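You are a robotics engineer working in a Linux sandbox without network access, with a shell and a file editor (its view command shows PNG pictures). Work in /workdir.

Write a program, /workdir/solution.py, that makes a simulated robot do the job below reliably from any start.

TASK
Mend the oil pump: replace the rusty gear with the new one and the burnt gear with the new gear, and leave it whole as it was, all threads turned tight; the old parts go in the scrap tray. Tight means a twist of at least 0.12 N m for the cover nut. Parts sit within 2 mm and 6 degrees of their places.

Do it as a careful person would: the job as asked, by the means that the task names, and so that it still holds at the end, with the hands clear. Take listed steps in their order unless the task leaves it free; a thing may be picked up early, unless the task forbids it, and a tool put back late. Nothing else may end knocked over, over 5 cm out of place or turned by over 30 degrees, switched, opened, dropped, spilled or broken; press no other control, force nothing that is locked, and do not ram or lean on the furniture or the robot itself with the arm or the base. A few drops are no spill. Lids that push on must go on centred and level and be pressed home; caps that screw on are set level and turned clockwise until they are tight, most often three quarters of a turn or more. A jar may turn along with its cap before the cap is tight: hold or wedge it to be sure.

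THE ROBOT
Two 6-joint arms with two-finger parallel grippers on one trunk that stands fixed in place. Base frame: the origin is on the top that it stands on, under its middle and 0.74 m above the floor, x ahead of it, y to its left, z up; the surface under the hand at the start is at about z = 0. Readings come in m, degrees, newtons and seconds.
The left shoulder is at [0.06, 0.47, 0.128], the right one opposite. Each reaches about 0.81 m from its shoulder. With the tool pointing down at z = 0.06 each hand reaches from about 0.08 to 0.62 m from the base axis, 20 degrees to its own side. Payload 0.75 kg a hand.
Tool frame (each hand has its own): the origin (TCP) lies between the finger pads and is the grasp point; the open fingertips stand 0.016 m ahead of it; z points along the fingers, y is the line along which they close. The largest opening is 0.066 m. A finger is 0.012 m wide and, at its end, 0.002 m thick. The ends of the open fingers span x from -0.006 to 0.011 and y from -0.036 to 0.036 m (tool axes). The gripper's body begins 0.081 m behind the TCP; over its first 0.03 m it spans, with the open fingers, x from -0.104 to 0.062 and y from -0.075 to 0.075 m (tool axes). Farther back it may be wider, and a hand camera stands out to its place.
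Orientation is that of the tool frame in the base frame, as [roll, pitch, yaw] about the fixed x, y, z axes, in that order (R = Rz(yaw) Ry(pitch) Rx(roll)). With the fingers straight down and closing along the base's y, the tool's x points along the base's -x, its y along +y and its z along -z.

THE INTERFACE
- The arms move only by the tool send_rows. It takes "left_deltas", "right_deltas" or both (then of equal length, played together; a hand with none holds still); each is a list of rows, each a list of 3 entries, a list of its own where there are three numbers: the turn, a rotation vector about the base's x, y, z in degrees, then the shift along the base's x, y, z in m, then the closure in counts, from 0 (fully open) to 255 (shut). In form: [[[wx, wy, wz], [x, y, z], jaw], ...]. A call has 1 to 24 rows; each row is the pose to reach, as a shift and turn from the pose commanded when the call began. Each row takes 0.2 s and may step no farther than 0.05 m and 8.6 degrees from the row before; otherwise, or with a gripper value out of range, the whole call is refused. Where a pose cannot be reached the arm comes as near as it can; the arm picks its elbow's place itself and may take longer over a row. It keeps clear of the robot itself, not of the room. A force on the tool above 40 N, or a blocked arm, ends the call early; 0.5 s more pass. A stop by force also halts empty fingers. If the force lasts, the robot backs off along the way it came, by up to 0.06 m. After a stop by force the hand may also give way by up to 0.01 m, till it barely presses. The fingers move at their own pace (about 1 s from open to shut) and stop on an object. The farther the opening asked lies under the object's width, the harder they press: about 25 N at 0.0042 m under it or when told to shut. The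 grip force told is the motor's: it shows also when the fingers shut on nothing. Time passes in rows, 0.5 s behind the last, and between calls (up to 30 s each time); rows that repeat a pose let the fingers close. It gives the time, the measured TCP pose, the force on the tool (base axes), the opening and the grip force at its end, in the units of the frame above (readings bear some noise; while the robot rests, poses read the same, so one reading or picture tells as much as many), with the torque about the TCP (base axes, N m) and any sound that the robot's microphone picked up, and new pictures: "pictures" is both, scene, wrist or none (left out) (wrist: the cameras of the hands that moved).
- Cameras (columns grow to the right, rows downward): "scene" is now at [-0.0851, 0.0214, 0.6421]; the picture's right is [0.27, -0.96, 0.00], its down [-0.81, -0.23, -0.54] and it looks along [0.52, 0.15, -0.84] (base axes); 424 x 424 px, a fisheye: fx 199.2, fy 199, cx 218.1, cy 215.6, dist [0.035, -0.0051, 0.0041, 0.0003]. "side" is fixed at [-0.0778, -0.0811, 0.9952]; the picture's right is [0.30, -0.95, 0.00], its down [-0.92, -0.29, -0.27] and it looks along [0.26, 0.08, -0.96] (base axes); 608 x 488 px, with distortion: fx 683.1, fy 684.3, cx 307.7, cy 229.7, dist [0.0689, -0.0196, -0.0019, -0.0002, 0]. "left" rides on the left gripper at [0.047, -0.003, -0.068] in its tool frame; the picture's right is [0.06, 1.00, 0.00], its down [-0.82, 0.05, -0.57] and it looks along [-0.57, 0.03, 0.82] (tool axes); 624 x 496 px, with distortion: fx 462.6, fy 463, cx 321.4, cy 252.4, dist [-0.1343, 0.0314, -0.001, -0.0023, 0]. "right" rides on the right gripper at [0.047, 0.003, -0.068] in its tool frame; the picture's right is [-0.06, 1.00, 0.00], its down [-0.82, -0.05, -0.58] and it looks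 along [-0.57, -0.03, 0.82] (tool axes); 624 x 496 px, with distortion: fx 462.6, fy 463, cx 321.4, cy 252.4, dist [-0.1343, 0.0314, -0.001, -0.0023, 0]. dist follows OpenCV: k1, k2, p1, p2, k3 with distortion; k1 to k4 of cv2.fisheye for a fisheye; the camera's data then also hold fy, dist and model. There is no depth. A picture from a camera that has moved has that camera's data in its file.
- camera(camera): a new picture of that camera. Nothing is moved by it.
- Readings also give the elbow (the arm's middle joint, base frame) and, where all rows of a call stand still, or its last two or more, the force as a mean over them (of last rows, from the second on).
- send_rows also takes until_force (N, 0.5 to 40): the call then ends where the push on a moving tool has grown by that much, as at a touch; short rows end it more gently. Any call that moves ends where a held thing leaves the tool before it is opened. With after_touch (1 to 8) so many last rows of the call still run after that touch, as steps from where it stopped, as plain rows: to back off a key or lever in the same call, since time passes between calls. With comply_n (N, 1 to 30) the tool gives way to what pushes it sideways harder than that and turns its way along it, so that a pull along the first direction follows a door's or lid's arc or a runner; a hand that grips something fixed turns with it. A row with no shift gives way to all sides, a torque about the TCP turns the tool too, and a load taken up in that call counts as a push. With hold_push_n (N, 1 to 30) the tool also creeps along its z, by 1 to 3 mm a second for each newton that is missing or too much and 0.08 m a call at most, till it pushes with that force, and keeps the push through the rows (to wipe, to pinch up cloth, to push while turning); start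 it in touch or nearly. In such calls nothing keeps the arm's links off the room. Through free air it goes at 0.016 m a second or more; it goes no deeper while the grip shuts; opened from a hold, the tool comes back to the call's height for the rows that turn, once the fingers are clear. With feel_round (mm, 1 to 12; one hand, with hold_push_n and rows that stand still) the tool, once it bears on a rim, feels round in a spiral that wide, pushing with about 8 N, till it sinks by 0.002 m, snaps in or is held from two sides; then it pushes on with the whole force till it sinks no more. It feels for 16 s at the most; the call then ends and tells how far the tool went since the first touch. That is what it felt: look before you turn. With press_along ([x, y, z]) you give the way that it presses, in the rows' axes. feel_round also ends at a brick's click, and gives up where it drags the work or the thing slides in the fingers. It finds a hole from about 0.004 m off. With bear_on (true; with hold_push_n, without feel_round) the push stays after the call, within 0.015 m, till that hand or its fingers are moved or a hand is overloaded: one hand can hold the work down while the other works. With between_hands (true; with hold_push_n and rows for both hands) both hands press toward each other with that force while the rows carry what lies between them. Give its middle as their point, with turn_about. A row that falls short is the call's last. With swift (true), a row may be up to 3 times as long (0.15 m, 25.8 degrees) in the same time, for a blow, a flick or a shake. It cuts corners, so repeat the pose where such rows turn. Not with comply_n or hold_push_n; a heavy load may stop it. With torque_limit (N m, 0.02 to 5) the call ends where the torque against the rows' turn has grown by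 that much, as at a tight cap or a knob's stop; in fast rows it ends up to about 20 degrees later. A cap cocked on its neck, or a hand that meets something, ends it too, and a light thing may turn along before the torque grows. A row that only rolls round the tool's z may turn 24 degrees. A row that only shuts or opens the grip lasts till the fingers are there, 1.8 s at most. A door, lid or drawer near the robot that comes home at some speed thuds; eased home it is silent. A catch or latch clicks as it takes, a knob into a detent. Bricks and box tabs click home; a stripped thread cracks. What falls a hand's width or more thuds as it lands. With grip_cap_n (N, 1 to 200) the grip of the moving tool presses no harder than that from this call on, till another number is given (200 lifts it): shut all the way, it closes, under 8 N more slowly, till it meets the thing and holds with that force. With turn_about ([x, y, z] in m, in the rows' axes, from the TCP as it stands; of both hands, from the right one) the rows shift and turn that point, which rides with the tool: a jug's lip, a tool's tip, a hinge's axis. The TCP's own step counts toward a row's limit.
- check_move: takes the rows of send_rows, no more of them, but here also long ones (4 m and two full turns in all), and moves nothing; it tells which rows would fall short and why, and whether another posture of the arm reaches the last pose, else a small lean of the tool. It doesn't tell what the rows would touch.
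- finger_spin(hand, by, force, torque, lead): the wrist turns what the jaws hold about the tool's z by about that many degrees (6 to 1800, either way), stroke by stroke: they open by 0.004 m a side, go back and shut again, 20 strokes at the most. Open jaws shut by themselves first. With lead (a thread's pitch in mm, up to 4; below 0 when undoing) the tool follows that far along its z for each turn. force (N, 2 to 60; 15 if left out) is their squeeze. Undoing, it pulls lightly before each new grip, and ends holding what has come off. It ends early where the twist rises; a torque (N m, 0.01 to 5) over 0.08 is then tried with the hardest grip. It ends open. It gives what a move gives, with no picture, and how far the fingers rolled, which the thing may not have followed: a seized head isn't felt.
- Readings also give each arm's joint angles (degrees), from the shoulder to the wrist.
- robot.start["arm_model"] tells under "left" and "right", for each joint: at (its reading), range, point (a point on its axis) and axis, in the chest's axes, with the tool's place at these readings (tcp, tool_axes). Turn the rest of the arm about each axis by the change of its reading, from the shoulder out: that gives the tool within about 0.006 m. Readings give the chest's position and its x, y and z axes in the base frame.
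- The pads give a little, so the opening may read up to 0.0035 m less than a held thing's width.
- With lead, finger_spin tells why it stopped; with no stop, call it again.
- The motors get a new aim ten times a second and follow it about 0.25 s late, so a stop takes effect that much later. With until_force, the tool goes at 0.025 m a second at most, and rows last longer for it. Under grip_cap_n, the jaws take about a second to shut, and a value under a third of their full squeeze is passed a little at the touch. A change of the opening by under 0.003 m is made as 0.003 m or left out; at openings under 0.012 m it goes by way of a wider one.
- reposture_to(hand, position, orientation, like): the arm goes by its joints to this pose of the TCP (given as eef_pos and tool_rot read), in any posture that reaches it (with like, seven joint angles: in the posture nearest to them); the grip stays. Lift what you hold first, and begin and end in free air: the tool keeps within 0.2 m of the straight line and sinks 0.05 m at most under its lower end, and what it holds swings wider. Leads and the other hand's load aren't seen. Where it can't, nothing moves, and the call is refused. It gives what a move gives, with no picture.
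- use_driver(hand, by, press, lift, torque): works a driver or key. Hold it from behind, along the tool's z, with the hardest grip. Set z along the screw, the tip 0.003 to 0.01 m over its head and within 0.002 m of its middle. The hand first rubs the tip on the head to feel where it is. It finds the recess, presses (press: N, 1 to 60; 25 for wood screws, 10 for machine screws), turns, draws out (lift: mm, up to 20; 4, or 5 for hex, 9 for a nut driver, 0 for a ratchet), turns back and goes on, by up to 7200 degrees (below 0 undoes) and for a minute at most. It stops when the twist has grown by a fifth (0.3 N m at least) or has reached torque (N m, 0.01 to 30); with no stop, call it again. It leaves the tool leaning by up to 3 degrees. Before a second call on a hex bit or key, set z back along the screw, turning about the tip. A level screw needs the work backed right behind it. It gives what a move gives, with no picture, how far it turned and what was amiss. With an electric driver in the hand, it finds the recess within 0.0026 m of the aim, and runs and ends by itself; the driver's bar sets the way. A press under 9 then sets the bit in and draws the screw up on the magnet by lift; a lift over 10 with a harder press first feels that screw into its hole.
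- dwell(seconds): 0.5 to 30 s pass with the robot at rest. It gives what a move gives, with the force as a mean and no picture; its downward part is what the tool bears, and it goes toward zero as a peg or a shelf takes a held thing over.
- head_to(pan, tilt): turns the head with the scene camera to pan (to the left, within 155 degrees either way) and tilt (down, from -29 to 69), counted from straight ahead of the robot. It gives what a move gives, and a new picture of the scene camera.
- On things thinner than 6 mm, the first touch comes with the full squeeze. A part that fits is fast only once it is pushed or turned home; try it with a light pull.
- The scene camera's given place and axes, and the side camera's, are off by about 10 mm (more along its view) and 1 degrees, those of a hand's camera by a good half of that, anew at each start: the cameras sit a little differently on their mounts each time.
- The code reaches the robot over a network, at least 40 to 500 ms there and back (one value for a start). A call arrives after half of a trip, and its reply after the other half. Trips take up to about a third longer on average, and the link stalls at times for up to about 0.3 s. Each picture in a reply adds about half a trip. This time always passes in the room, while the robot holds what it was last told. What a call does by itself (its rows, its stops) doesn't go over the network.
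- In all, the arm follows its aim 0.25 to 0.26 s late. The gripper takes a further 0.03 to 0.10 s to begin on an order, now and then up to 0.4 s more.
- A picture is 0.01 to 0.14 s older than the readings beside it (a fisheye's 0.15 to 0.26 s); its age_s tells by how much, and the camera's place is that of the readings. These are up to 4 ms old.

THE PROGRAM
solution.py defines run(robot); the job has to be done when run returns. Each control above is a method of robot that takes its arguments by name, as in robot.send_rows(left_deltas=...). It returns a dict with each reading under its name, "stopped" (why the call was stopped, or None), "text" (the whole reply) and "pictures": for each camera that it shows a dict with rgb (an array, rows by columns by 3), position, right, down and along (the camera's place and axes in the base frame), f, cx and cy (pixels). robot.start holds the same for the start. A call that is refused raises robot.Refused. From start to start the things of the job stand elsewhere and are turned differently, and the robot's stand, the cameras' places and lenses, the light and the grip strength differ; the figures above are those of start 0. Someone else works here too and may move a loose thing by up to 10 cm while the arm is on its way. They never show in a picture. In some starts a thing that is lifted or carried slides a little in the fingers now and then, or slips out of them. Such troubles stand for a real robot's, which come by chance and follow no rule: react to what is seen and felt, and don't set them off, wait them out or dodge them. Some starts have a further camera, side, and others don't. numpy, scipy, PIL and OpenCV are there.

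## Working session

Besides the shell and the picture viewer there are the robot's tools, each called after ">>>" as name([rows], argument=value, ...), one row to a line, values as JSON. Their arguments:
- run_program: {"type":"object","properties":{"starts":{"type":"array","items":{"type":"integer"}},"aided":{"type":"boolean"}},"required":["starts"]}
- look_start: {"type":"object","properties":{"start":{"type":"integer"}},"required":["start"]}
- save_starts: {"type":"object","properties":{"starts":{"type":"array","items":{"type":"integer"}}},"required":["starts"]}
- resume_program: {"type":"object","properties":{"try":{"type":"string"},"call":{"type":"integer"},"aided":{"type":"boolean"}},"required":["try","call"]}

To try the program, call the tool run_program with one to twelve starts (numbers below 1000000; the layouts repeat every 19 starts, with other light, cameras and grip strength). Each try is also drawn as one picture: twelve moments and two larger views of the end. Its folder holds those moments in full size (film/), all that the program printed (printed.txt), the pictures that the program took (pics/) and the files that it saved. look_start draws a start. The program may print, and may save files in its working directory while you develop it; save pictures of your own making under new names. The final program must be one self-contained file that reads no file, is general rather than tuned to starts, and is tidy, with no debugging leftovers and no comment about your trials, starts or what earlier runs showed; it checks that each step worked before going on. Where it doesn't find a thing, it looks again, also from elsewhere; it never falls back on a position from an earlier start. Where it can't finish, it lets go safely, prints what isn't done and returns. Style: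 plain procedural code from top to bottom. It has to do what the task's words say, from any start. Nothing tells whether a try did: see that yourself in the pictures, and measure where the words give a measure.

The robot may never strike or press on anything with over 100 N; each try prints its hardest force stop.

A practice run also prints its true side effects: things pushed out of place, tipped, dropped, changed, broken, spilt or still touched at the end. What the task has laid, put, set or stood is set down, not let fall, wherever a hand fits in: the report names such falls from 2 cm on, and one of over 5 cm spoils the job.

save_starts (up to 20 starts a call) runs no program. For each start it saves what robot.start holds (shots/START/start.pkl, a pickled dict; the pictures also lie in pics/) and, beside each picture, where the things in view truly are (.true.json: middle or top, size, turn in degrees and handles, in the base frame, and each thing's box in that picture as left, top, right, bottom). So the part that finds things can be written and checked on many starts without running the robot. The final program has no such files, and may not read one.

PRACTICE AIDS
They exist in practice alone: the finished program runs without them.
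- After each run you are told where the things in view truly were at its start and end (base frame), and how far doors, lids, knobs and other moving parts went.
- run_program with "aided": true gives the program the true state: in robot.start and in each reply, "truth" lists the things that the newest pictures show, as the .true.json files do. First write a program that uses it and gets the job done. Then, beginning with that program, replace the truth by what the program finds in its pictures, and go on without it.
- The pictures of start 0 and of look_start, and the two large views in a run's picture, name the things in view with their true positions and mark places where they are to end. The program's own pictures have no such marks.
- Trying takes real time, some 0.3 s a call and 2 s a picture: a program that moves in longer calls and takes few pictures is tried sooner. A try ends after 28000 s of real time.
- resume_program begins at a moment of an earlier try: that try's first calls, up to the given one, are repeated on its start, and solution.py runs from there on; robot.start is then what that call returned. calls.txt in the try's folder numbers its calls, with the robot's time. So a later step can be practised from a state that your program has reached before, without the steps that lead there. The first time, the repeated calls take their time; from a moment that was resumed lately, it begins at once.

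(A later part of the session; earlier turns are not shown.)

```bash
cd /workdir && ls . src exp tools runs && cat src/10_base.py src/20_arm.py
```

```text
.:
exp
pics
runs
shots
solution.py
src
start0
tmp
tools

exp:
e1.py

runs:
003_start2
004_start2
004_start5
005_start2
005_start7
006_start2
006_start7
007_start2
008_start2

src:
10_base.py
20_arm.py
30_vision.py
40_shapes.py
50_calib.py
dev.py

tools:
an.py
ba.py
ba2.py
build.py
fing.py
kin1.py
lib0.py
lm.py
mont.py
o2.py
sfm.py
table.py
vis0.py
"""Mends the oil pump with the right arm, guided by its hand camera."""
import itertools

import cv2
import numpy as np
from scipy.optimize import least_squares
from scipy.spatial.transform import Rotation

MM = 0.001
DEG = np.pi / 180
X, Y, Z = np.eye(3)
DOWN = np.diag([-1.0, 1.0, -1.0])


class Stuck(Exception):
    """A step that could not be done."""


# ---------------------------------------------------------------- poses

def unit(v):
    return v / np.maximum(np.linalg.norm(v, axis=-1, keepdims=True), 1e-12)


def turn(vector):
    return cv2.Rodrigues(np.asarray(vector, float))[0]


def turn_of(matrix):
    return Rotation.from_matrix(matrix).as_rotvec()


def pose(position=(0, 0, 0), axes=np.eye(3)):
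    result = np.eye(4)
    result[:3, :3], result[:3, 3] = axes, position
    return result


def flat_pose(x, y, z=0.0, yaw=0.0):
    return pose((x, y, z), turn(yaw * Z))


def inverse(frame):
    return pose(-frame[:3, :3].T @ frame[:3, 3], frame[:3, :3].T)


def apply(frame, points):
    return np.asarray(points) @ frame[:3, :3].T + frame[:3, 3]


def nudged(frame, change):
    """The frame shifted by change[:3] and turned about its own origin by change[3:]."""
    return pose(frame[:3, 3] + change[:3], turn(change[3:]) @ frame[:3, :3])


def shifted(frame, shift):
    return pose(frame[:3, 3] + shift, frame[:3, :3])


def difference(frame, origin):
    return np.r_[frame[:3, 3] - origin[:3, 3], turn_of(frame[:3, :3] @ origin[:3, :3].T)]


def yaw_of(frame):
    return np.arctan2(frame[1, 0], frame[0, 0])


def tilt_of(frame):
    return np.arccos(np.clip(frame[2, 2], -1, 1))


def wrap(angle, period=2 * np.pi):
    return (angle + period / 2) % period - period / 2


def hand_pose(position, yaw, lean=0.0):
    """Fingers down; the camera looks toward yaw, and lean swings the fingers that way."""
    return pose(position, turn(yaw * Z) @ turn(-lean * Y) @ DOWN)


def hand_yaw(tool):
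    return np.arctan2(-tool[0, 1], tool[1, 1])


def heading(yaw):
    return np.array([np.cos(yaw), np.sin(yaw), 0.0])


# ---------------------------------------------------------------- the arm

JOINTS = [0, 1, 3, 4, 5, 6]
SLACK = np.array([0.08, 0.55, 0.15, 0.10, 0.10, 0.12]) * DEG    # half the dead band of each joint
SAG = np.array([0.0, -1.0, -0.45, 0.0, 0.0, 0.0]) * DEG         # command minus reading, at rest
FULL_GAP = 66 * MM
TIP = 16 * MM


def make_arm(robot, hand):
    start = robot.start
    model, chest = start["arm_model"][hand], np.array(start["chest position"])
    arm = dict(robot=robot, hand=hand, jaw=0, slack=np.zeros(6), offsets=np.zeros(6), rise=0.0, held=None,
               zero=np.radians(model["at"])[JOINTS], limits=np.radians(model["range"])[JOINTS],
               points=np.array(model["point"])[JOINTS] + chest, axes=unit(np.array(model["axis"])[JOINTS]),
               tool=pose(model["tcp"] + chest, Rotation.from_matrix(np.transpose(model["tool_axes"])).as_matrix()))
    take_reading(arm, start)
    arm["aim"] = arm["q"] + SAG
    arm["mount"] = arm["told_mount"] = inverse(read_pose(arm)) @ camera_pose(start["pictures"][hand])
    return arm


def camera_pose(picture):
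    axes = np.transpose([picture["right"], picture["down"], picture["along"]])
    return pose(picture["position"], Rotation.from_matrix(axes).as_matrix())


def read_pose(arm):
    reply, hand = arm["reply"], arm["hand"]
    return pose(reply[hand + "_eef_pos"], Rotation.from_euler("xyz", reply[hand + "_tool_rot"], True).as_matrix())


def take_reading(arm, reply):
    arm["reply"] = reply
    arm["q"] = solve(arm, read_pose(arm), np.radians(reply[arm["hand"] + "_joint angles"])[JOINTS])
    arm["gap"] = reply[arm["hand"] + "_finger_gap"]


def chain(arm, q):
    """The tool's pose at these joint angles, and its Jacobian."""
    frame, axes, points = np.eye(4), [], []
    for axis, point, angle in zip(arm["axes"], arm["points"], q - arm["zero"]):
        axes.append(frame[:3, :3] @ axis)
        points.append(apply(frame, point))
        step = turn(axis * angle)
        frame = frame @ pose(point - step @ point, step)
    frame = frame @ arm["tool"]
    return frame, np.vstack([np.cross(axes, frame[:3, 3] - points).T, np.transpose(axes)])


def solve(arm, goal, q):
    for _ in range(60):
        frame, jacobian = chain(arm, q)
        miss = difference(goal, frame)
        if np.abs(miss).max() < 1e-6:
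            break
        step = np.linalg.solve(jacobian.T @ jacobian + 1e-6 * np.eye(6), jacobian.T @ miss)
        q = q + step * min(1.0, 0.3 / max(np.abs(step).max(), 1e-9))
    return q


def tool_at(arm, q=None):
    """Where the tool truly is at these joint readings."""
    return shifted(chain(arm, (arm["q"] if q is None else q) + arm["offsets"])[0], arm["rise"] * Z)


def joints_near(arm, goal, q):
    return solve(arm, shifted(goal, -arm["rise"] * Z), q + arm["offsets"]) - arm["offsets"]


def joints_for(arm, goal):
    """The joint readings, elbow up, that bring the tool to a pose; None if it is out of reach."""
    wrist = goal[:3, 3] - 0.2 * goal[:3, 2] - arm["points"][1]
    if not 0.19 < np.linalg.norm(wrist) < 0.598:
        return None
    start = arm["tool"][:3, 3] - arm["points"][1]
    swing = wrap(np.arctan2(wrist[1], wrist[0]) - np.arctan2(start[1], start[0]))
    waist = arm["zero"][0] + swing * arm["axes"][0, 2]
    q = np.r_[waist, 20 * DEG, 70 * DEG, 0, 90 * DEG, 0]
    q[5] = turn_of(tool_at(arm, q)[:3, :3].T @ goal[:3, :3]) @ tool_at(arm, q)[:3, :3].T @ chain(arm, q)[1][3:, 5]
    q = joints_near(arm, goal, q)
    q[5] = wrap(q[5])
    inside = (q > arm["limits"][:, 0] + 4 * DEG).all() and (q < arm["limits"][:, 1] - 4 * DEG).all()
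    return q if inside and np.abs(difference(tool_at(arm, q), goal)).max() < 1e-4 else None


def send(arm, aims, **options):
    """Plays joint aims as rows, and keeps track of where each joint stands in its dead band."""
    for first in range(0, len(aims), 24):
        part, before = aims[first:first + 24], arm["q"]
        origin = chain(arm, arm["aim"])[0]
        changes = [difference(chain(arm, q)[0], origin) for q in part]
        rows = [[np.degrees(c[3:]).tolist(), c[:3].tolist(), arm["jaw"]] for c in changes]
        take_reading(arm, arm["robot"].send_rows(**{arm["hand"] + "_deltas": rows}, **options))
        arm["slack"] = np.clip(arm["slack"] + (part[-1] - arm["aim"]) - (arm["q"] - before), -SLACK, SLACK)
        arm["aim"] = part[-1]
        if arm["reply"]["stopped"]:
            forget_aim(arm)
            return False
    return True


def forget_aim(arm):
    arm["aim"], arm["slack"] = arm["q"] + SAG, np.zeros(6)


def aim_for(arm, q, dead=0.04 * DEG):
    """The aim that takes the joints from where they are to q, across their dead bands."""
    miss = q - arm["q"]
    way = np.sign(miss) * (np.abs(miss) > dead)
    return arm["aim"] + miss + way * (SLACK - way * arm["slack"])


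def glide(arm, goal, step=0.035):
    """Moves the tool on a straight line through free air."""
    end = joints_for(arm, goal)
    if end is None:
        raise Stuck("a place is out of reach")
    begin, start = arm["q"], tool_at(arm)
    swing = np.abs(end - begin)
    count = int(max(np.linalg.norm(goal[:3, 3] - start[:3, 3]) / step, (swing[0] + swing[3:].sum()) / (7 * DEG),
                    np.linalg.norm(difference(goal, start)[3:]) / (6.5 * DEG))) + 1
    lag = aim_for(arm, end, 0.3 * DEG) - end
    aims = []
    for share in np.arange(1, count + 1) / count:
        q = begin + share * (end - begin)
        place = pose(start[:3, 3] + share * (goal[:3, 3] - start[:3, 3]), tool_at(arm, q)[:3, :3])
        on_line = joints_near(arm, place, q)
        aims.append((on_line if np.abs(on_line - q).max() < 0.7 else q) + lag)
    if not send(arm, aims):
        raise Stuck("the arm met something on its way")
    arm["aim"] = arm["q"] + np.clip(arm["aim"] - arm["q"], SAG - 1.2 * DEG, SAG + 1.2 * DEG)


def miss_at(arm, goal, reach=TIP):
    """How far the point this far ahead of the TCP is from where it would be at the goal."""
    return apply(goal, reach * Z) - apply(tool_at(arm), reach * Z)


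def settle(arm, goal, within=0.4 * MM, reach=TIP, tries=14):
    """Brings the tool onto a pose close by in short corrections."""
    q = joints_near(arm, goal, arm["q"])
    for _ in range(tries):
        miss = miss_at(arm, goal, reach)
        askew = np.linalg.norm(difference(goal, tool_at(arm))[3:])
        if np.hypot(*miss[:2]) < within and abs(miss[2]) < 2 * within and askew < 0.4 * DEG + within / 0.1:
            return True
        send(arm, [aim_for(arm, arm["q"] + 0.75 * (q - arm["q"]))])
    return False


def go(arm, goal, within=1.5 * MM, reach=TIP):
    glide(arm, goal)
    return settle(arm, goal, within, reach)


def set_gap(arm, gap, **options):
    arm["jaw"] = int(np.clip(round(255 * (1 - gap / FULL_GAP)), 0, 255))
    send(arm, [arm["aim"]] * 2, **options)
```

```bash
cd /workdir && cat src/30_vision.py src/40_shapes.py
```

```text
# ---------------------------------------------------------------- pictures

def project(view, points):
    """Pixels of points of the world."""
    local = apply(inverse(view["pose"]), points)
    k = view["dist"]
    if view["model"] == "fisheye":
        off = np.maximum(np.hypot(local[..., 0], local[..., 1]), 1e-9)
        angle = np.arctan2(off, local[..., 2])
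        scale = angle * np.polyval([k[3], k[2], k[1], k[0], 1], angle ** 2) / off
        u, v = local[..., 0] * scale, local[..., 1] * scale
    else:
        depth = np.maximum(local[..., 2], 0.7 * np.hypot(local[..., 0], local[..., 1]) + 1e-6)
        x, y = local[..., 0] / depth, local[..., 1] / depth
        r = x * x + y * y
        scale = 1 + r * (k[0] + r * (k[1] + r * k[4]))
        u = x * scale + 2 * k[2] * x * y + k[3] * (r + 2 * x * x)
        v = y * scale + k[2] * (r + 2 * y * y) + 2 * k[3] * x * y
    return np.stack([view["f"] * u + view["cx"], view["fy"] * v + view["cy"]], -1)


def rays(view, pixels):
    matrix = np.array([[view["f"], 0, view["cx"]], [0, view["fy"], view["cy"]], [0, 0, 1.0]])
    undistort = cv2.fisheye.undistortPoints if view["model"] == "fisheye" else cv2.undistortPoints
    flat = undistort(np.array(pixels, float).reshape(-1, 1, 2), matrix, np.array(view["dist"], float)).reshape(-1, 2)
    return np.c_[flat, np.ones(len(flat))] @ view["pose"][:3, :3].T


def on_level(view, pixels, height):
    """The points at this height that these pixels show."""
    ways, eye = rays(view, pixels), view["pose"][:3, 3]
    return eye + ways * ((height - eye[2]) / np.minimum(ways[:, 2:], -0.05))


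def sample(image, pixels):
    pixels = np.asarray(pixels, np.float32)
    return cv2.remap(image, pixels[..., 0], pixels[..., 1], cv2.INTER_LINEAR, borderMode=cv2.BORDER_REPLICATE)


def make_view(picture, frame):
    view = dict(picture, pose=frame)
    view["smooth"] = cv2.GaussianBlur(picture["rgb"].astype(np.float32), (0, 0), 0.7)
    red, green, blue = cv2.split(view["smooth"])
    view["layers"] = dict(red=red, blue=blue, grey=(red + green + blue) / 3,
                          warm=100 + 200 * (red - blue) / (red + blue + 20))
    view["hidden"] = np.zeros(red.shape, np.uint8)
    return view


def look(arm):
    """A picture of the hand camera, with its true pose and with the fingers masked."""
    reply = arm["robot"].camera(camera=arm["hand"])
    if arm["hand"] + "_eef_pos" in reply:
        take_reading(arm, reply)
    view = make_view(reply["pictures"][arm["hand"]], np.eye(4))
    view.update(q=arm["q"], gap=arm["gap"])
    return place_view(arm, view)


def place_view(arm, view):
    view["tool"] = tool_at(arm, view["q"])
    view["pose"] = view["tool"] @ arm["mount"]
    view["hidden"][:] = 0
    for side in (-1, 1):
        tip, heel, inner, outer = finger_corners(view["gap"], side)
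        bend = tip + 1.3 * (outer - tip)
        corners = project(view, apply(view["tool"], [bend, tip, heel, inner]))
        edge = corners[0, 0] + 700 * side
        low = corners[2] + 3 * (corners[3] - corners[2])
        outline = np.vstack([[edge, corners[0, 1] - 45], corners[:3], low, [edge, low[1]]]).astype(np.int32)
        cv2.fillPoly(view["hidden"], [outline], 1)
        cv2.polylines(view["hidden"], [outline], True, 1, 12)
    return view


def cover_up(view, mask, points, margin=4):
    """Adds the outline of a convex thing to a mask."""
    hull = cv2.convexHull(project(view, points).astype(np.int32))
    cv2.fillConvexPoly(mask, hull, 1)
    if margin:
        cv2.polylines(mask, [hull], True, 1, 2 * margin)
    return mask


def in_sight(view, points, mask):
    pixels = project(view, points)
    seen = ((pixels > 4) & (pixels < np.array(mask.shape[::-1]) - 5)).all(1)
    column, row = pixels[seen].round().astype(int).T
    seen[seen] = mask[row, column] == 0
    return seen


# ---------------------------------------------------------------- fitting shapes to the edges in pictures
# A shape is a function of the eye's place in the thing's frame. It gives groups of edge points, each with its
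# direction (the thing lies to the left), the layer that shows it, the sign of the step in that layer from
# outside to inside (0 for either) and the convex solids that may hide it.

def ring(centre, radius, height, count=24, phase=0.0):
    angles = phase + np.arange(count) * 2 * np.pi / count
    return np.c_[centre[0] + radius * np.cos(angles), centre[1] + radius * np.sin(angles), np.full(count, height)]


def box(centre, half_x, half_y, height):
    return np.array([[centre[0] + a * half_x, centre[1] + b * half_y, height]
                     for a, b in ((1, 1), (-1, 1), (-1, -1), (1, -1))])


def post(centre, radius, low, high):
    return np.vstack([ring(centre, radius, low, 12), ring(centre, radius, high, 12)])


def along(corners, spacing, closed=True):
    """Points and directions along the sides of a polygon."""
    points, ways = [], []
    for a, b in zip(corners if closed else corners[:-1], np.roll(corners, -1, 0)):
        count = max(1, int(np.linalg.norm(b - a) / spacing))
        points.append(a + (0.05 + 0.9 * (np.arange(count)[:, None] + 0.5) / count) * (b - a))
        ways.append(np.tile(unit(b - a), (count, 1)))
    return np.vstack(points), np.vstack(ways)


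def around(centre, radius, height, count=24):
    return ring(centre, radius, height, count), ring((0, 0), 1, 0, count, np.pi / 2)


def facing(edge, eye, sign, least=0.0):
    """The part of a level edge whose wall faces the eye (sign 1) or is turned from it (sign -1)."""
    points, ways = edge
    keep = sign * (np.cross(ways, Z) * unit(eye - points)).sum(1) > least
    return points[keep], ways[keep]


def edges(edge, layer, sign, behind=()):
    return dict(points=edge[0], ways=edge[1], layer=layer, sign=sign, behind=behind)


def edge_profiles(view, shape, frame, span):
    """For each visible edge point: the point, its pixel, its normal and the contrast across it at each offset."""
    offsets = np.arange(-span - 1, span + 1.01, 0.5)
    found, masks = [], {}
    for group in shape(apply(inverse(frame), view["pose"][:3, 3])):
        if id(group["behind"]) not in masks:
            mask = view["hidden"].copy()
            for solid in group["behind"]:
                cover_up(view, mask, apply(frame, solid))
            masks[id(group["behind"])] = mask
        seen = in_sight(view, apply(frame, group["points"]), masks[id(group["behind"])])
        if not seen.any():
            continue
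        points = group["points"][seen]
        pixels = project(view, apply(frame, points))
        ways = unit(project(view, apply(frame, points + 1e-4 * group["ways"][seen])) - pixels)
        normals = np.c_[-ways[:, 1], ways[:, 0]]
        spots = pixels[:, None] + offsets[None, :, None] * normals[:, None]
        values = sum(sample(view["layers"][group["layer"]], spots + k * ways[:, None]) for k in (-1.5, 0, 1.5)) / 3
        steps = (values[:, :-4] - values[:, 4:]) / ((values[:, :-4] + values[:, 4:]) / 2 + 15)
        found.append((points, pixels, normals, steps * group["sign"] if group["sign"] else np.abs(steps)))
    if not found:
        return np.zeros((0, 3)), np.zeros((0, 2)), np.zeros((0, 2)), np.zeros((0, len(offsets) - 4))
    return [np.concatenate(part) for part in zip(*found)]


def edge_matches(view, shape, frame, span):
    """Edge points, the pixels where the picture shows them, their normals, and how many were looked for."""
    points, pixels, normals, steps = edge_profiles(view, shape, frame, span)
    offsets = np.arange(-span, span + 0.01, 0.5)[1:-1]
    middle = steps[:, 1:-1]
    peaks = (middle >= steps[:, :-2]) & (middle > steps[:, 2:]) & (middle > 0.04)
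    scores = np.where(peaks, np.abs(middle) ** 0.7 * np.exp(-0.8 * (offsets / span) ** 2), 0)
    keep = np.flatnonzero(scores.max(1, initial=0) > 0)
    best = scores[keep].argmax(1)
    a, b, c = (steps[keep, best + k] for k in range(3))
    shift = offsets[best] + 0.25 * (a - c) / np.minimum(a - 2 * b + c, -1e-6)
    return points[keep], pixels[keep] + shift[:, None] * normals[keep], normals[keep], len(points)


def slide(view, shape, frame, span):
    """The shift across the line of sight, of up to span pixels, that best lays the shape on the picture."""
    points, _, normals, steps = edge_profiles(view, shape, frame, span)
    if len(points) < 8:
        return np.zeros(3)
    steps = cv2.dilate(np.clip(steps, 0, 0.25).astype(np.float32), np.ones((1, 7)))
    steps = cv2.blur(steps, (5, 1))
    grid = np.mgrid[-span:span + 1, -span:span + 1].reshape(2, -1).T
    grid = grid[np.hypot(*grid.T) <= span]
    columns = np.clip((2 * (grid @ normals.T + span)).round().astype(int), 0, steps.shape[1] - 1)
    best = grid[steps[np.arange(len(points)), columns].sum(1).argmax()]
    depth = apply(inverse(view["pose"]) @ frame, points)[:, 2].mean()
    return view["pose"][:3, :2] @ best * depth / view["f"]


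def fit(views, shape, guess, spread, spans=(8, 5, 3, 3), start=None):
    """The pose of a thing from its edges. spread: how far off the guess may be, in the thing's own axes.

    Gives the pose, the share and number of edge points that it explains, and the fit's information matrix."""
    frame = guess if start is None else start
    spread = np.maximum(np.array(spread, float), 1e-6)
    share, count, information = 0.0, 0, np.zeros((6, 6))
    for span in spans:
        matches = [edge_matches(view, shape, frame, span) for view in views]
        if sum(len(match[0]) for match in matches) < 6:
            return dict(pose=frame, share=0.0, count=0, information=np.zeros((6, 6)))

        def misses(trial):
            return np.concatenate([((project(view, apply(trial, points)) - pixels) * normals).sum(1)
                                   for view, (points, pixels, normals, _) in zip(views, matches)])

        for _ in range(4):
            miss = misses(frame)
            slopes = np.transpose([misses(frame @ nudged(np.eye(4), 1e-6 * d)) - miss for d in np.eye(6)]) / 1e-6
            weights = 1 / (1 + (miss / (span / 4)) ** 2) ** 2
            information = slopes.T @ (slopes * weights[:, None])
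            strayed = difference(inverse(guess) @ frame, np.eye(4))
            step = np.linalg.solve(information + np.diag(spread ** -2), slopes.T @ (weights * miss) + strayed / spread ** 2)
            frame = frame @ nudged(np.eye(4), -step)
        count = int((np.abs(misses(frame)) < 1.2).sum())
        share = count / sum(match[3] for match in matches)
    return dict(pose=frame, share=share, count=count, information=information)


# ---------------------------------------------------------------- the shapes of the things
# The pump's frame stands on the bench under the middle of its plate, with x toward the single stud.

STUDS = np.array([[-30, 47], [-30, -47], [42, 0]]) * MM
PLATE_TOP = 9.6 * MM
COVER_FOOT, COVER_TOP, BOSS_TOP = 48 * MM, 56 * MM, 73 * MM
NUT_HEIGHT, NUT_CORNER, NUT_FLANGE, NUT_BORE = 13 * MM, 8.27 * MM, 9 * MM, 4.27 * MM
BOLTS = [((57.9, 72.9), -39), ((57.9, -72.9), -1), ((-57.9, 72.9), 1), ((-57.9, -72.9), -19)]
HALF_OUTLINE = np.array([[49.6, 7.1], [20.6, 38.4], [11.2, 44.6], [-27.6, 57.1], [-37.4, 54.4], [-40.8, 47]]) * MM
OUTLINE = np.c_[np.vstack([HALF_OUTLINE, HALF_OUTLINE[::-1] * [1, -1]]), np.zeros(12)]
PORTS = np.vstack([box((-46 * MM, 0), 8 * MM, 12 * MM, z) for z in (15 * MM, 40 * MM)])


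def finger_corners(gap, side):
    """In the tool's frame: both corners of a fingertip, a point on its inner edge and one on its outer edge."""
    corners = np.array([[8.8, 0.0, 16.17], [-1.42, -0.14, 15.83], [-18.16, 4.6, -30], [13.6, 13.35, -10]]) * MM
    return (corners + gap / 2 * Y) * [1, side, 1]


def finger_shape(gap):
    groups = []
    for side in (-1, 1):
        tip, heel, inner, outer = finger_corners(gap, side)
        points, ways = along(np.array([outer, tip, heel, inner]), 1.5 * MM, closed=False)
        groups.append(edges((points, side * ways), "grey", -1))
    return lambda eye: groups


def plate_edges(eye):
    behind = [np.vstack([1.04 * OUTLINE + z * Z for z in (PLATE_TOP, COVER_TOP)]), PORTS,
              np.vstack([post(stud, NUT_FLANGE, COVER_TOP, BOSS_TOP) for stud in STUDS])]
    groups = [edges(facing(along(box((0, 0), 69.57 * MM, 84.57 * MM, PLATE_TOP), 5 * MM), eye, -1), "blue", -1, behind),
              edges(along(box((-61.96 * MM, 0), 5.68 * MM, 30.16 * MM, PLATE_TOP), 3 * MM), "red", 1, behind)]
    for centre, phase in BOLTS:
        head = ring(np.array(centre) * MM, 7.13 * MM, 14.83 * MM, 6, phase * DEG)
        groups.append(edges(along(head, 2.3 * MM), "red", 1, behind))
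    return groups


def cover_edges(eye):
    behind = [post(stud, NUT_FLANGE, COVER_TOP, COVER_TOP + NUT_HEIGHT) for stud in STUDS]
    behind.append(np.vstack([box((0, 0), 12 * MM, 30 * MM, z) for z in (COVER_TOP, BOSS_TOP)]))
    return [edges(facing(along(OUTLINE + COVER_TOP * Z, 3.5 * MM), eye, -1, 0.1), "red", 1, behind)]


def closed_pump_shape(eye):
    bores = [edges(around(stud, NUT_BORE, COVER_TOP + NUT_HEIGHT, 16), "grey", -1) for stud in STUDS]
    return plate_edges(eye) + cover_edges(eye) + bores
```

```bash
cd /workdir && cat src/50_calib.py src/dev.py exp/e1.py tools/build.py tools/lm.py
```

```text
# ---------------------------------------------------------------- calibration against the pump and the fingers

def brass_spots(view):
    """Middles and areas of the brass patches in a picture."""
    red, green, blue = cv2.split(cv2.GaussianBlur(view["smooth"], (0, 0), 0.7) + 5)
    mask = ((blue < 0.6 * red) & (green > 0.52 * red) & (blue < 0.78 * green) & (red > 45)).astype(np.uint8)
    mask = cv2.morphologyEx(mask, cv2.MORPH_CLOSE, np.ones((5, 5)))
    spots = []
    for contour in cv2.findContours(mask, cv2.RETR_EXTERNAL, cv2.CHAIN_APPROX_NONE)[0]:
        moments = cv2.moments(cv2.convexHull(contour))
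        if moments["m00"] > 60:
            spots.append([moments["m10"] / moments["m00"], moments["m01"] / moments["m00"], moments["m00"]])
    return np.reshape(spots, (-1, 3))


def spot_pump(view):
    """The pump's pose from the triangle of its nuts, confirmed by its edges; None if it is not in the picture."""
    spots = brass_spots(view)
    places = on_level(view, spots[:, :2], 0.064) if len(spots) else []
    nuts = np.c_[STUDS, np.full(3, 0.064)]
    best = None
    for trio in itertools.permutations(range(len(spots)), 3):
        a, b, c = places[list(trio)]
        sides = np.linalg.norm([a - b, a - c, b - c], axis=1) / [0.094, 0.086, 0.086]
        if np.abs(sides - 1).max() > 0.25 or np.cross(b - a, c - a)[2] < 0:
            continue
        yaw = np.arctan2(*(a - b)[1::-1]) - np.pi / 2
        guess = flat_pose(*((a + b + c) / 3 + 0.006 * heading(yaw))[:2], 0, yaw)
        change = least_squares(lambda d: np.r_[(project(view, apply(nudged(guess, d), nuts)) - spots[list(trio), :2]).ravel(),
                                               d[2] / 0.02, d[3:5] / 0.08], np.zeros(6)).x
        found = fit([view], closed_pump_shape, nudged(guess, change), [0.02] * 3 + [0.1] * 3, (16, 12, 8, 5, 3, 3))
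        if found["share"] > 0.7 and found["count"] > 100 and (best is None or found["count"] > best["count"]):
            best = found
    return best


def measure_fingers(arm, view):
    """The camera's pose in the tool's frame, as the fingers' edges show it."""
    bare = dict(view, hidden=np.zeros_like(view["hidden"]), pose=np.eye(4))
    shape, guess = finger_shape(view["gap"]), inverse(arm["mount"])
    start = shifted(guess, slide(bare, shape, guess, 70))
    found = fit([bare], shape, guess, [0.01] * 3 + [0.012] * 3, (20, 12, 6, 3, 3), start)
    if found["share"] > 0.6:
        arm["finger_sights"].append(found)


def root(information, floor):
    """Weights for a measured pose, whose errors are at least those of the floor."""
    spread = np.linalg.inv(information + 1e-3 * np.eye(6)) + np.diag(np.square(floor))
    return np.linalg.cholesky(np.linalg.inv(spread)).T


def note_pump(arm, view, found):
    arm["pump_sights"].append((view["q"], inverse(view["pose"]) @ found["pose"],
                               root(found["information"], [0.15 * MM] * 3 + [0.08 * DEG] * 3)))


def calibrate(arm, pump):
    """Fits the joints' offsets, the camera's mount and the pump's pose to all that was seen; gives the pump's pose."""
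    fingers = [(found["pose"], root(found["information"], [0.15 * MM] * 3 + [0.2 * DEG] * 3))
               for found in arm["finger_sights"]]
    spread = np.r_[np.full(5, 2.5 * DEG), 3 * MM, np.full(3, 6 * MM), np.full(3, 0.6 * DEG), 1, 1, 10]

    def adopt(values):
        arm["offsets"], arm["rise"] = np.r_[0, values[:5]], values[5]
        arm["mount"] = nudged(arm["told_mount"], values[6:12])
        return flat_pose(pump[0, 3] + values[12], pump[1, 3] + values[13], 0, yaw_of(pump) + values[14])

    def misses(values):
        trial, parts = adopt(values), [values / spread]
        for q, seen, weights in arm["pump_sights"]:
            parts.append(weights @ difference(inverse(tool_at(arm, q) @ arm["mount"] @ seen) @ trial, np.eye(4)))
        for seen, weights in fingers:
            parts.append(weights @ difference(inverse(arm["mount"] @ seen), np.eye(4)))
        return np.concatenate(parts)

    start = np.r_[arm["offsets"][1:], arm["rise"], difference(arm["mount"], arm["told_mount"]), 0, 0, 0]
    result = least_squares(misses, start, x_scale=np.minimum(spread, 0.02), loss="soft_l1", f_scale=2.5)
    arm["misfit"] = np.sqrt(np.mean(result.fun[15:] ** 2))
    return adopt(result.x)


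def calibrate_at_pump(arm, near):
    arm["pump_sights"], arm["finger_sights"] = [], []
    go(arm, hand_pose((near[0] - 0.07, near[1], 0.21), 0), 5 * MM)
    for gap in (40 * MM, FULL_GAP):
        set_gap(arm, gap)
        view = look(arm)
        measure_fingers(arm, view)
    arm["mount"] = inverse(arm["finger_sights"][-1]["pose"])
    found = spot_pump(place_view(arm, view))
    note_pump(arm, view, found)
    pump = calibrate(arm, found["pose"])
    for yaw, back, height, lean in ((0, 40, 150, 0), (30, 40, 160, 0), (70, 30, 150, 0), (100, 10, 140, 12),
                                    (55, 0, 140, 20), (0, 0, 140, -12), (-35, 40, 150, 0), (-65, 30, 160, 0),
                                    (0, 60, 130, 8)):
        goal = hand_pose(pump[:3, 3] - back * MM * heading(yaw * DEG) + height * MM * Z, yaw * DEG, lean * DEG)
        if joints_for(arm, goal) is None:
            continue
        glide(arm, goal)
        view = look(arm)
        start = shifted(pump, slide(view, closed_pump_shape, pump, 20))
        found = fit([view], closed_pump_shape, pump, [0.01] * 3 + [0.05] * 3, (10, 6, 4, 3), start)
        trace("calib", yaw, difference(found["pose"], pump) * [1e3, 1e3, 1e3, 57, 57, 57], found["share"], found["count"])
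        if found["share"] > 0.65 and found["count"] > 70:
            note_pump(arm, view, found)
            pump = calibrate(arm, pump)
    trace("calibrated", np.degrees(arm["offsets"]), arm["rise"], arm["mount"][:3, 3] * 1e3, pump[:2, 3], yaw_of(pump) / DEG, arm["misfit"])
    return pump


# ================= dev only
import pickle, os, traceback
np.set_printoptions(precision=2, suppress=True, linewidth=220)
LOG = []
CALLS = [0]
def trace(*a):
    s = ' '.join(('%.3f' % x) if isinstance(x, (float, np.floating)) else str(x) for x in a)
    print('[%d|%d]' % (CALLS[0], len(LOG) - 1), s)
class Proxy:
    def __init__(s, r):
        s._r = r; s.start = r.start; s.Refused = r.Refused; s._log('start', {}, r.start)
    def _log(s, name, k, d):
        e = {a: b for a, b in d.items() if a != 'pictures'}
        e['pictures'] = {c: {**{a: b for a, b in p.items() if a != 'rgb'}, 'png': cv2.imencode('.jpg', p['rgb'], [cv2.IMWRITE_JPEG_QUALITY, 97, cv2.IMWRITE_JPEG_SAMPLING_FACTOR, cv2.IMWRITE_JPEG_SAMPLING_FACTOR_444])[1]} for c, p in (d.get('pictures') or {}).items()}
        e['tag'] = name; e['args'] = k; e['call'] = CALLS[0]; LOG.append(e)
    def __getattr__(s, name):
        def f(**k):
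            d = getattr(s._r, name)(**k); CALLS[0] += 1; s._log(name, k, d); return d
        return f
CHECK = {}
def strip(x):
    if isinstance(x, dict): return {k: strip(v) for k, v in x.items() if k not in ('robot', 'pictures', 'rgb', 'smooth', 'layers', 'hidden')}
    if isinstance(x, list): return [strip(v) for v in x]
    return x.copy() if isinstance(x, np.ndarray) else x
def checkpoint(name, job):
    CHECK[name] = (CALLS[0], strip(job)); trace('CHECKPOINT', name)
def restore(robot):
    CALLS[0], job = pickle.loads(__import__('base64').b64decode(STATE))
    job['arm']['robot'] = robot; take_reading(job['arm'], robot.start); return job
def state(arm, tag=''):
    r = arm['reply']; h = arm['hand']; t = tool_at(arm)
    trace(tag, 'tip', apply(t, TIP * Z) * 1e3, 'yaw %.1f tilt %.1f' % (hand_yaw(t) / DEG, 180 - tilt_of(t) / DEG), 'gap %.1f' % (arm['gap'] * 1e3), r[h + '_grip_force'], 'F', r[h + '_ft_force'], 'Mz', r[h + '_moment'][2], r['stopped'])
def extra(arm):
    keep = [l for l in arm['reply']['text'].split('\n') if not l.startswith(('left', 'right_', 'chest', 'head', 't:', 'right joints'))]
    trace('TEXT', ' / '.join(keep))
def run(robot):
    robot = Proxy(robot)
    try: main(robot)
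    except Exception: traceback.print_exc(file=__import__('sys').stdout)
    finally:
        pickle.dump(LOG, open('log.pkl', 'wb')); pickle.dump(CHECK, open('check.pkl', 'wb'))
def main(robot):
    arm=make_arm(robot,'right'); left=make_arm(robot,'left')
    c=[t for t in robot.start['truth'] if t['name']=='pump cover'][0]['centre']
    glide(left,hand_pose((0.3,0.42,0.3),0))
    take_reading(arm,left['reply'])
    pump=calibrate_at_pump(arm,c)
    job=dict(arm=arm,pump=pump)
    checkpoint('cal',job)
    for k in range(3):
        s=apply(pump,np.r_[STUDS[k],0])
        set_gap(arm,24*MM)
        n=CALLS[0]; ok=go(arm,hand_pose(s+(0.078+TIP)*Z,0),0.3*MM); state(arm,'hover %s %d'%(ok,CALLS[0]-n))
        trace(s*1e3)
        v=look(arm)
        f=fit([v],closed_pump_shape,pump,[.002]*3+[.003]*3);trace(difference(f['pose'],pump)*[1e3,1e3,1e3,57,57,57],f['share'],f['count'])
    for h in (0.074,0.070,0.066,0.063,0.0605):
        n=CALLS[0]; ok=settle(arm,hand_pose(s+(h+TIP)*Z,0),0.4*MM); state(arm,'down %s %d'%(ok,CALLS[0]-n))
    look(arm)
    checkpoint('atnut',job)
    set_gap(arm,0);state(arm,'shut');look(arm)
    for i in range(5):
        take_reading(arm,robot.finger_spin(hand='right',by=-360,lead=-1.25,force=25)); forget_aim(arm); state(arm,'spin'); extra(arm); look(arm)
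        trace([t for t in arm['reply'].get('truth',[]) if t['name']=='cover nut'])
        if arm['gap']<0.017: break
# build.py exp/x.py [run checkpoint]   -> solution.py (dev build)
import sys,glob,pickle,base64
s=''.join(open(f).read() for f in sorted(glob.glob('/workdir/src/[0-9]*.py')))
s=s.replace('\ndef run(robot):','\ndef run_final(robot):')
s+=open('/workdir/src/dev.py').read()+open(sys.argv[1]).read()
if len(sys.argv)>2:
    c=pickle.load(open(f'/workdir/runs/{sys.argv[2]}/check.pkl','rb'))[sys.argv[3]]
    s+='\nSTATE=%r\n'%base64.b64encode(pickle.dumps(c)); print('resume call',c[0])
open('/workdir/solution.py','w').write(s); compile(s,'solution.py','exec')
import sys; sys.path.insert(0,'/workdir/tools')
from an import *
# lm.py run cols scale idx|tag ...
r,cols,sc=sys.argv[1],int(sys.argv[2]),float(sys.argv[3])
L=load(r); sel=[]
for a in sys.argv[4:]:
    if a.isdigit(): sel.append(int(a))
    elif ':' in a: sel+=[i for i in range(*map(int,a.split(':'))) if i<len(L) and L[i]['pictures']]
    else: sel+=[i for i,e in enumerate(L) if e['tag']==a and e['pictures']]
T=[]
for i in sel:
    for c in L[i]['pictures']:
        im=cv2.resize(img(L[i],c)['rgb'],None,fx=sc,fy=sc,interpolation=cv2.INTER_AREA if sc<1 else cv2.INTER_CUBIC)
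        cv2.putText(im,f"{i} {L[i]['tag']}",(3,im.shape[0]-5),0,0.45,(255,255,0),1); T.append(im)
h=max(t.shape[0] for t in T);w=max(t.shape[1] for t in T)
W=np.zeros((h*((len(T)+cols-1)//cols),w*cols,3),np.uint8)
for k,t in enumerate(T): W[h*(k//cols):h*(k//cols)+t.shape[0],w*(k%cols):w*(k%cols)+t.shape[1]]=t
save('/workdir/tmp/a.png',W)
```

```bash
cd /workdir && cat runs/008_start2/printed.txt | tail -50; cat tools/an.py; python tools/lm.py 008_start2 3 0.8 130:145
```

```text
[8|8] calib 0 [-0.26  0.69 -0.61  0.1  -0.1   0.05] 0.930 198
[10|10] calib 30 [ 0.24 -0.25 -0.31 -0.16  0.02 -0.08] 0.967 178
[12|12] calib 70 [ 0.01 -0.72 -0.56 -0.1   0.02 -0.07] 0.957 176
[14|14] calib 100 [-0.15  0.5  -0.69  0.03 -0.12 -0.05] 0.953 141
[16|16] calib 55 [-0.29  0.39  0.03  0.04  0.19  0.08] 0.938 91
[18|18] calib 0 [ 0.14 -0.17 -0.05 -0.03  0.09 -0.04] 0.966 173
[20|20] calib -35 [-0.68  0.1   0.06  0.1   0.2   0.02] 0.974 185
[22|22] calib -65 [-0.33 -0.31  0.24 -0.09  0.22  0.05] 0.984 182
[24|24] calib 0 [ 0.49  0.49 -0.27  0.23 -0.05  0.07] 0.873 172
[24|24] calibrated [ 0.   -0.11  0.4   4.96 -1.43 -0.96] 0.001 [ 40.73   4.42 -71.12] [ 0.22 -0.01] 1.649 0.960
[24|24] CHECKPOINT cal
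[40|40] hover False 15 tip [189.3   35.87  76.57] yaw 0.0 tilt 0.0 gap 24.4 0.000 F [-0.5, -1.9, -0.7] Mz 0.000 None
[40|40] [190.01  36.12   0.  ]
[41|41] [-0.    0.16 -0.27 -0.06  0.02  0.12] 0.918 78
[51|51] hover True 9 tip [192.72 -57.89  77.8 ] yaw 0.1 tilt 0.1 gap 24.4 0.100 F [1.2, 0.8, -2.4] Mz 0.020 None
[51|51] [192.71 -57.85   0.  ]
[52|52] [-0.59 -0.28 -0.2  -0.    0.15 -0.02] 0.825 66
[68|68] hover False 15 tip [262.46  -8.17  78.9 ] yaw -0.1 tilt 0.2 gap 24.4 0.000 F [-3.4, -5.5, -2.0] Mz 0.020 None
[68|68] [263.33  -8.79   0.  ]
[69|69] [ 0.23 -0.3  -1.03 -0.    0.1   0.03] 0.845 82
[83|83] down False 14 tip [263.78  -9.77  74.06] yaw 0.1 tilt 0.2 gap 24.4 0.100 F [-2.7, -6.2, -0.6] Mz 0.020 None
[90|90] down True 7 tip [263.19  -8.99  70.38] yaw 0.1 tilt 0.2 gap 24.4 0.100 F [-2.5, -6.9, -1.8] Mz 0.050 None
[104|104] down False 14 tip [263.38  -8.58  66.79] yaw -0.3 tilt 0.2 gap 24.4 0.100 F [-1.9, -4.1, -0.7] Mz 0.000 None
[118|118] down False 14 tip [263.05  -9.28  61.99] yaw 0.0 tilt 0.2 gap 24.4 0.000 F [3.4, 6.7, 0.0] Mz -0.010 None
[131|131] down True 13 tip [263.07  -8.88  59.71] yaw -0.1 tilt 0.1 gap 24.4 0.100 F [-2.2, -4.9, -0.8] Mz 0.000 None
[132|132] CHECKPOINT atnut
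[133|133] shut tip [263.27  -9.4   59.5 ] yaw 0.0 tilt 0.2 gap 13.2 29.700 F [-0.8, -0.2, 4.1] Mz 0.030 None
[135|135] spin tip [263.6   -8.84  62.8 ] yaw 178.4 tilt 0.3 gap 42.2 0.000 F [2.2, 3.3, 0.4] Mz 0.010 None
[135|135] TEXT fingers rolled: -360.0 / strokes: 4
[136|136] [{'name': 'cover nut', 'centre': [0.2, 0.027, 0.063], 'size': [0.018, 0.018, 0.013], 'yaw': -90.0, 'tilt': 0, 'foot_top_z': [0.056, 0.069]}, {'name': 'cover nut', 'centre': [0.2, -0.067, 0.063], 'size': [0.018, 0.018, 0.013], 'yaw': -90.0, 'tilt': 0, 'foot_top_z': [0.056, 0.069]}, {'name': 'cover nut', 'centre': [0.272, -0.02, 0.064], 'size': [0.018, 0.018, 0.013], 'yaw': -93.0, 'tilt': 0, 'foot_top_z': [0.058, 0.071]}]
[137|137] spin tip [271.8  -19.26  61.51] yaw 120.6 tilt 1.7 gap 0.0 9.600 F [0.1, -0.2, 1.0] Mz 0.040 the grip shut on nothing
[137|137] TEXT fingers rolled: -220.0 / strokes: 2 / stopped: the grip shut on nothing
[138|138] [{'name': 'cover nut', 'centre': [0.2, 0.027, 0.063], 'size': [0.018, 0.018, 0.013], 'yaw': -90.0, 'tilt': 0, 'foot_top_z': [0.056, 0.069]}, {'name': 'cover nut', 'centre': [0.2, -0.067, 0.063], 'size': [0.018, 0.018, 0.013], 'yaw': -90.0, 'tilt': 0, 'foot_top_z': [0.056, 0.069]}, {'name': 'cover nut', 'centre': [0.272, -0.02, 0.065], 'size': [0.018, 0.018, 0.013], 'yaw': 157.0, 'tilt': 0, 'foot_top_z': [0.058, 0.071]}]
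import sys; sys.path.insert(0,'/workdir/tools')
from lib0 import *
np.set_printoptions(precision=2,suppress=True,linewidth=200)
def load(r):
    L=pickle.load(open(f'/workdir/runs/{r}/log.pkl','rb'))
    return L
def img(e,c='right'):
    p=dict(e['pictures'][c]); p['rgb']=cv2.imdecode(p['png'],1); return p
def pose(e,h='right'): return np.array(e[h+'_eef_pos']),Rot.from_euler('xyz',e[h+'_tool_rot'],degrees=True).as_matrix()
def save(f,rgb): cv2.imwrite(f,np.ascontiguousarray(np.clip(rgb,0,255).astype(np.uint8)[...,::-1]))
def campose(p):
    R=np.array([p['right'],p['down'],p['along']]).T
    return np.array(p['position']),Rot.from_matrix(R).as_matrix()
def proj(p,Pc):
    x=Pc[...,0]/Pc[...,2];y=Pc[...,1]/Pc[...,2];r=x*x+y*y;k1,k2,p1,p2,k3=p['dist']
    g=1+r*(k1+r*(k2+r*k3))
    return np.stack([p['f']*(x*g+2*p1*x*y+p2*(r+2*x*x))+p['cx'],p['fy']*(y*g+p1*(r+2*y*y)+2*p2*x*y)+p['cy']],-1)
def unproj(p,uv):
    K=np.array([[p['f'],0,p['cx']],[0,p['fy'],p['cy']],[0,0,1.]])
    xy=cv2.undistortPointsIter(np.array(uv,float).reshape(-1,1,2),K,np.array(p['dist']),None,None,(3,30,1e-9)).reshape(-1,2)
    return np.c_[xy,np.ones(len(xy))]
def ortho(p,t,R,z,x0,x1,y0,y1,res):
    X,Y=np.meshgrid(np.arange(x1,x0,-res),np.arange(y1,y0,-res),indexing='ij')
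    Pc=(np.stack([X,Y,np.full_like(X,z)],-1)-t)@R
    uv=proj(p,Pc).astype(np.float32)
    bad=(Pc[...,2]<0.01)|(np.hypot(Pc[...,0],Pc[...,1])>1.15*Pc[...,2]); uv[bad]=-10
    return cv2.remap(p['rgb'],uv[...,0],uv[...,1],cv2.INTER_CUBIC)
```

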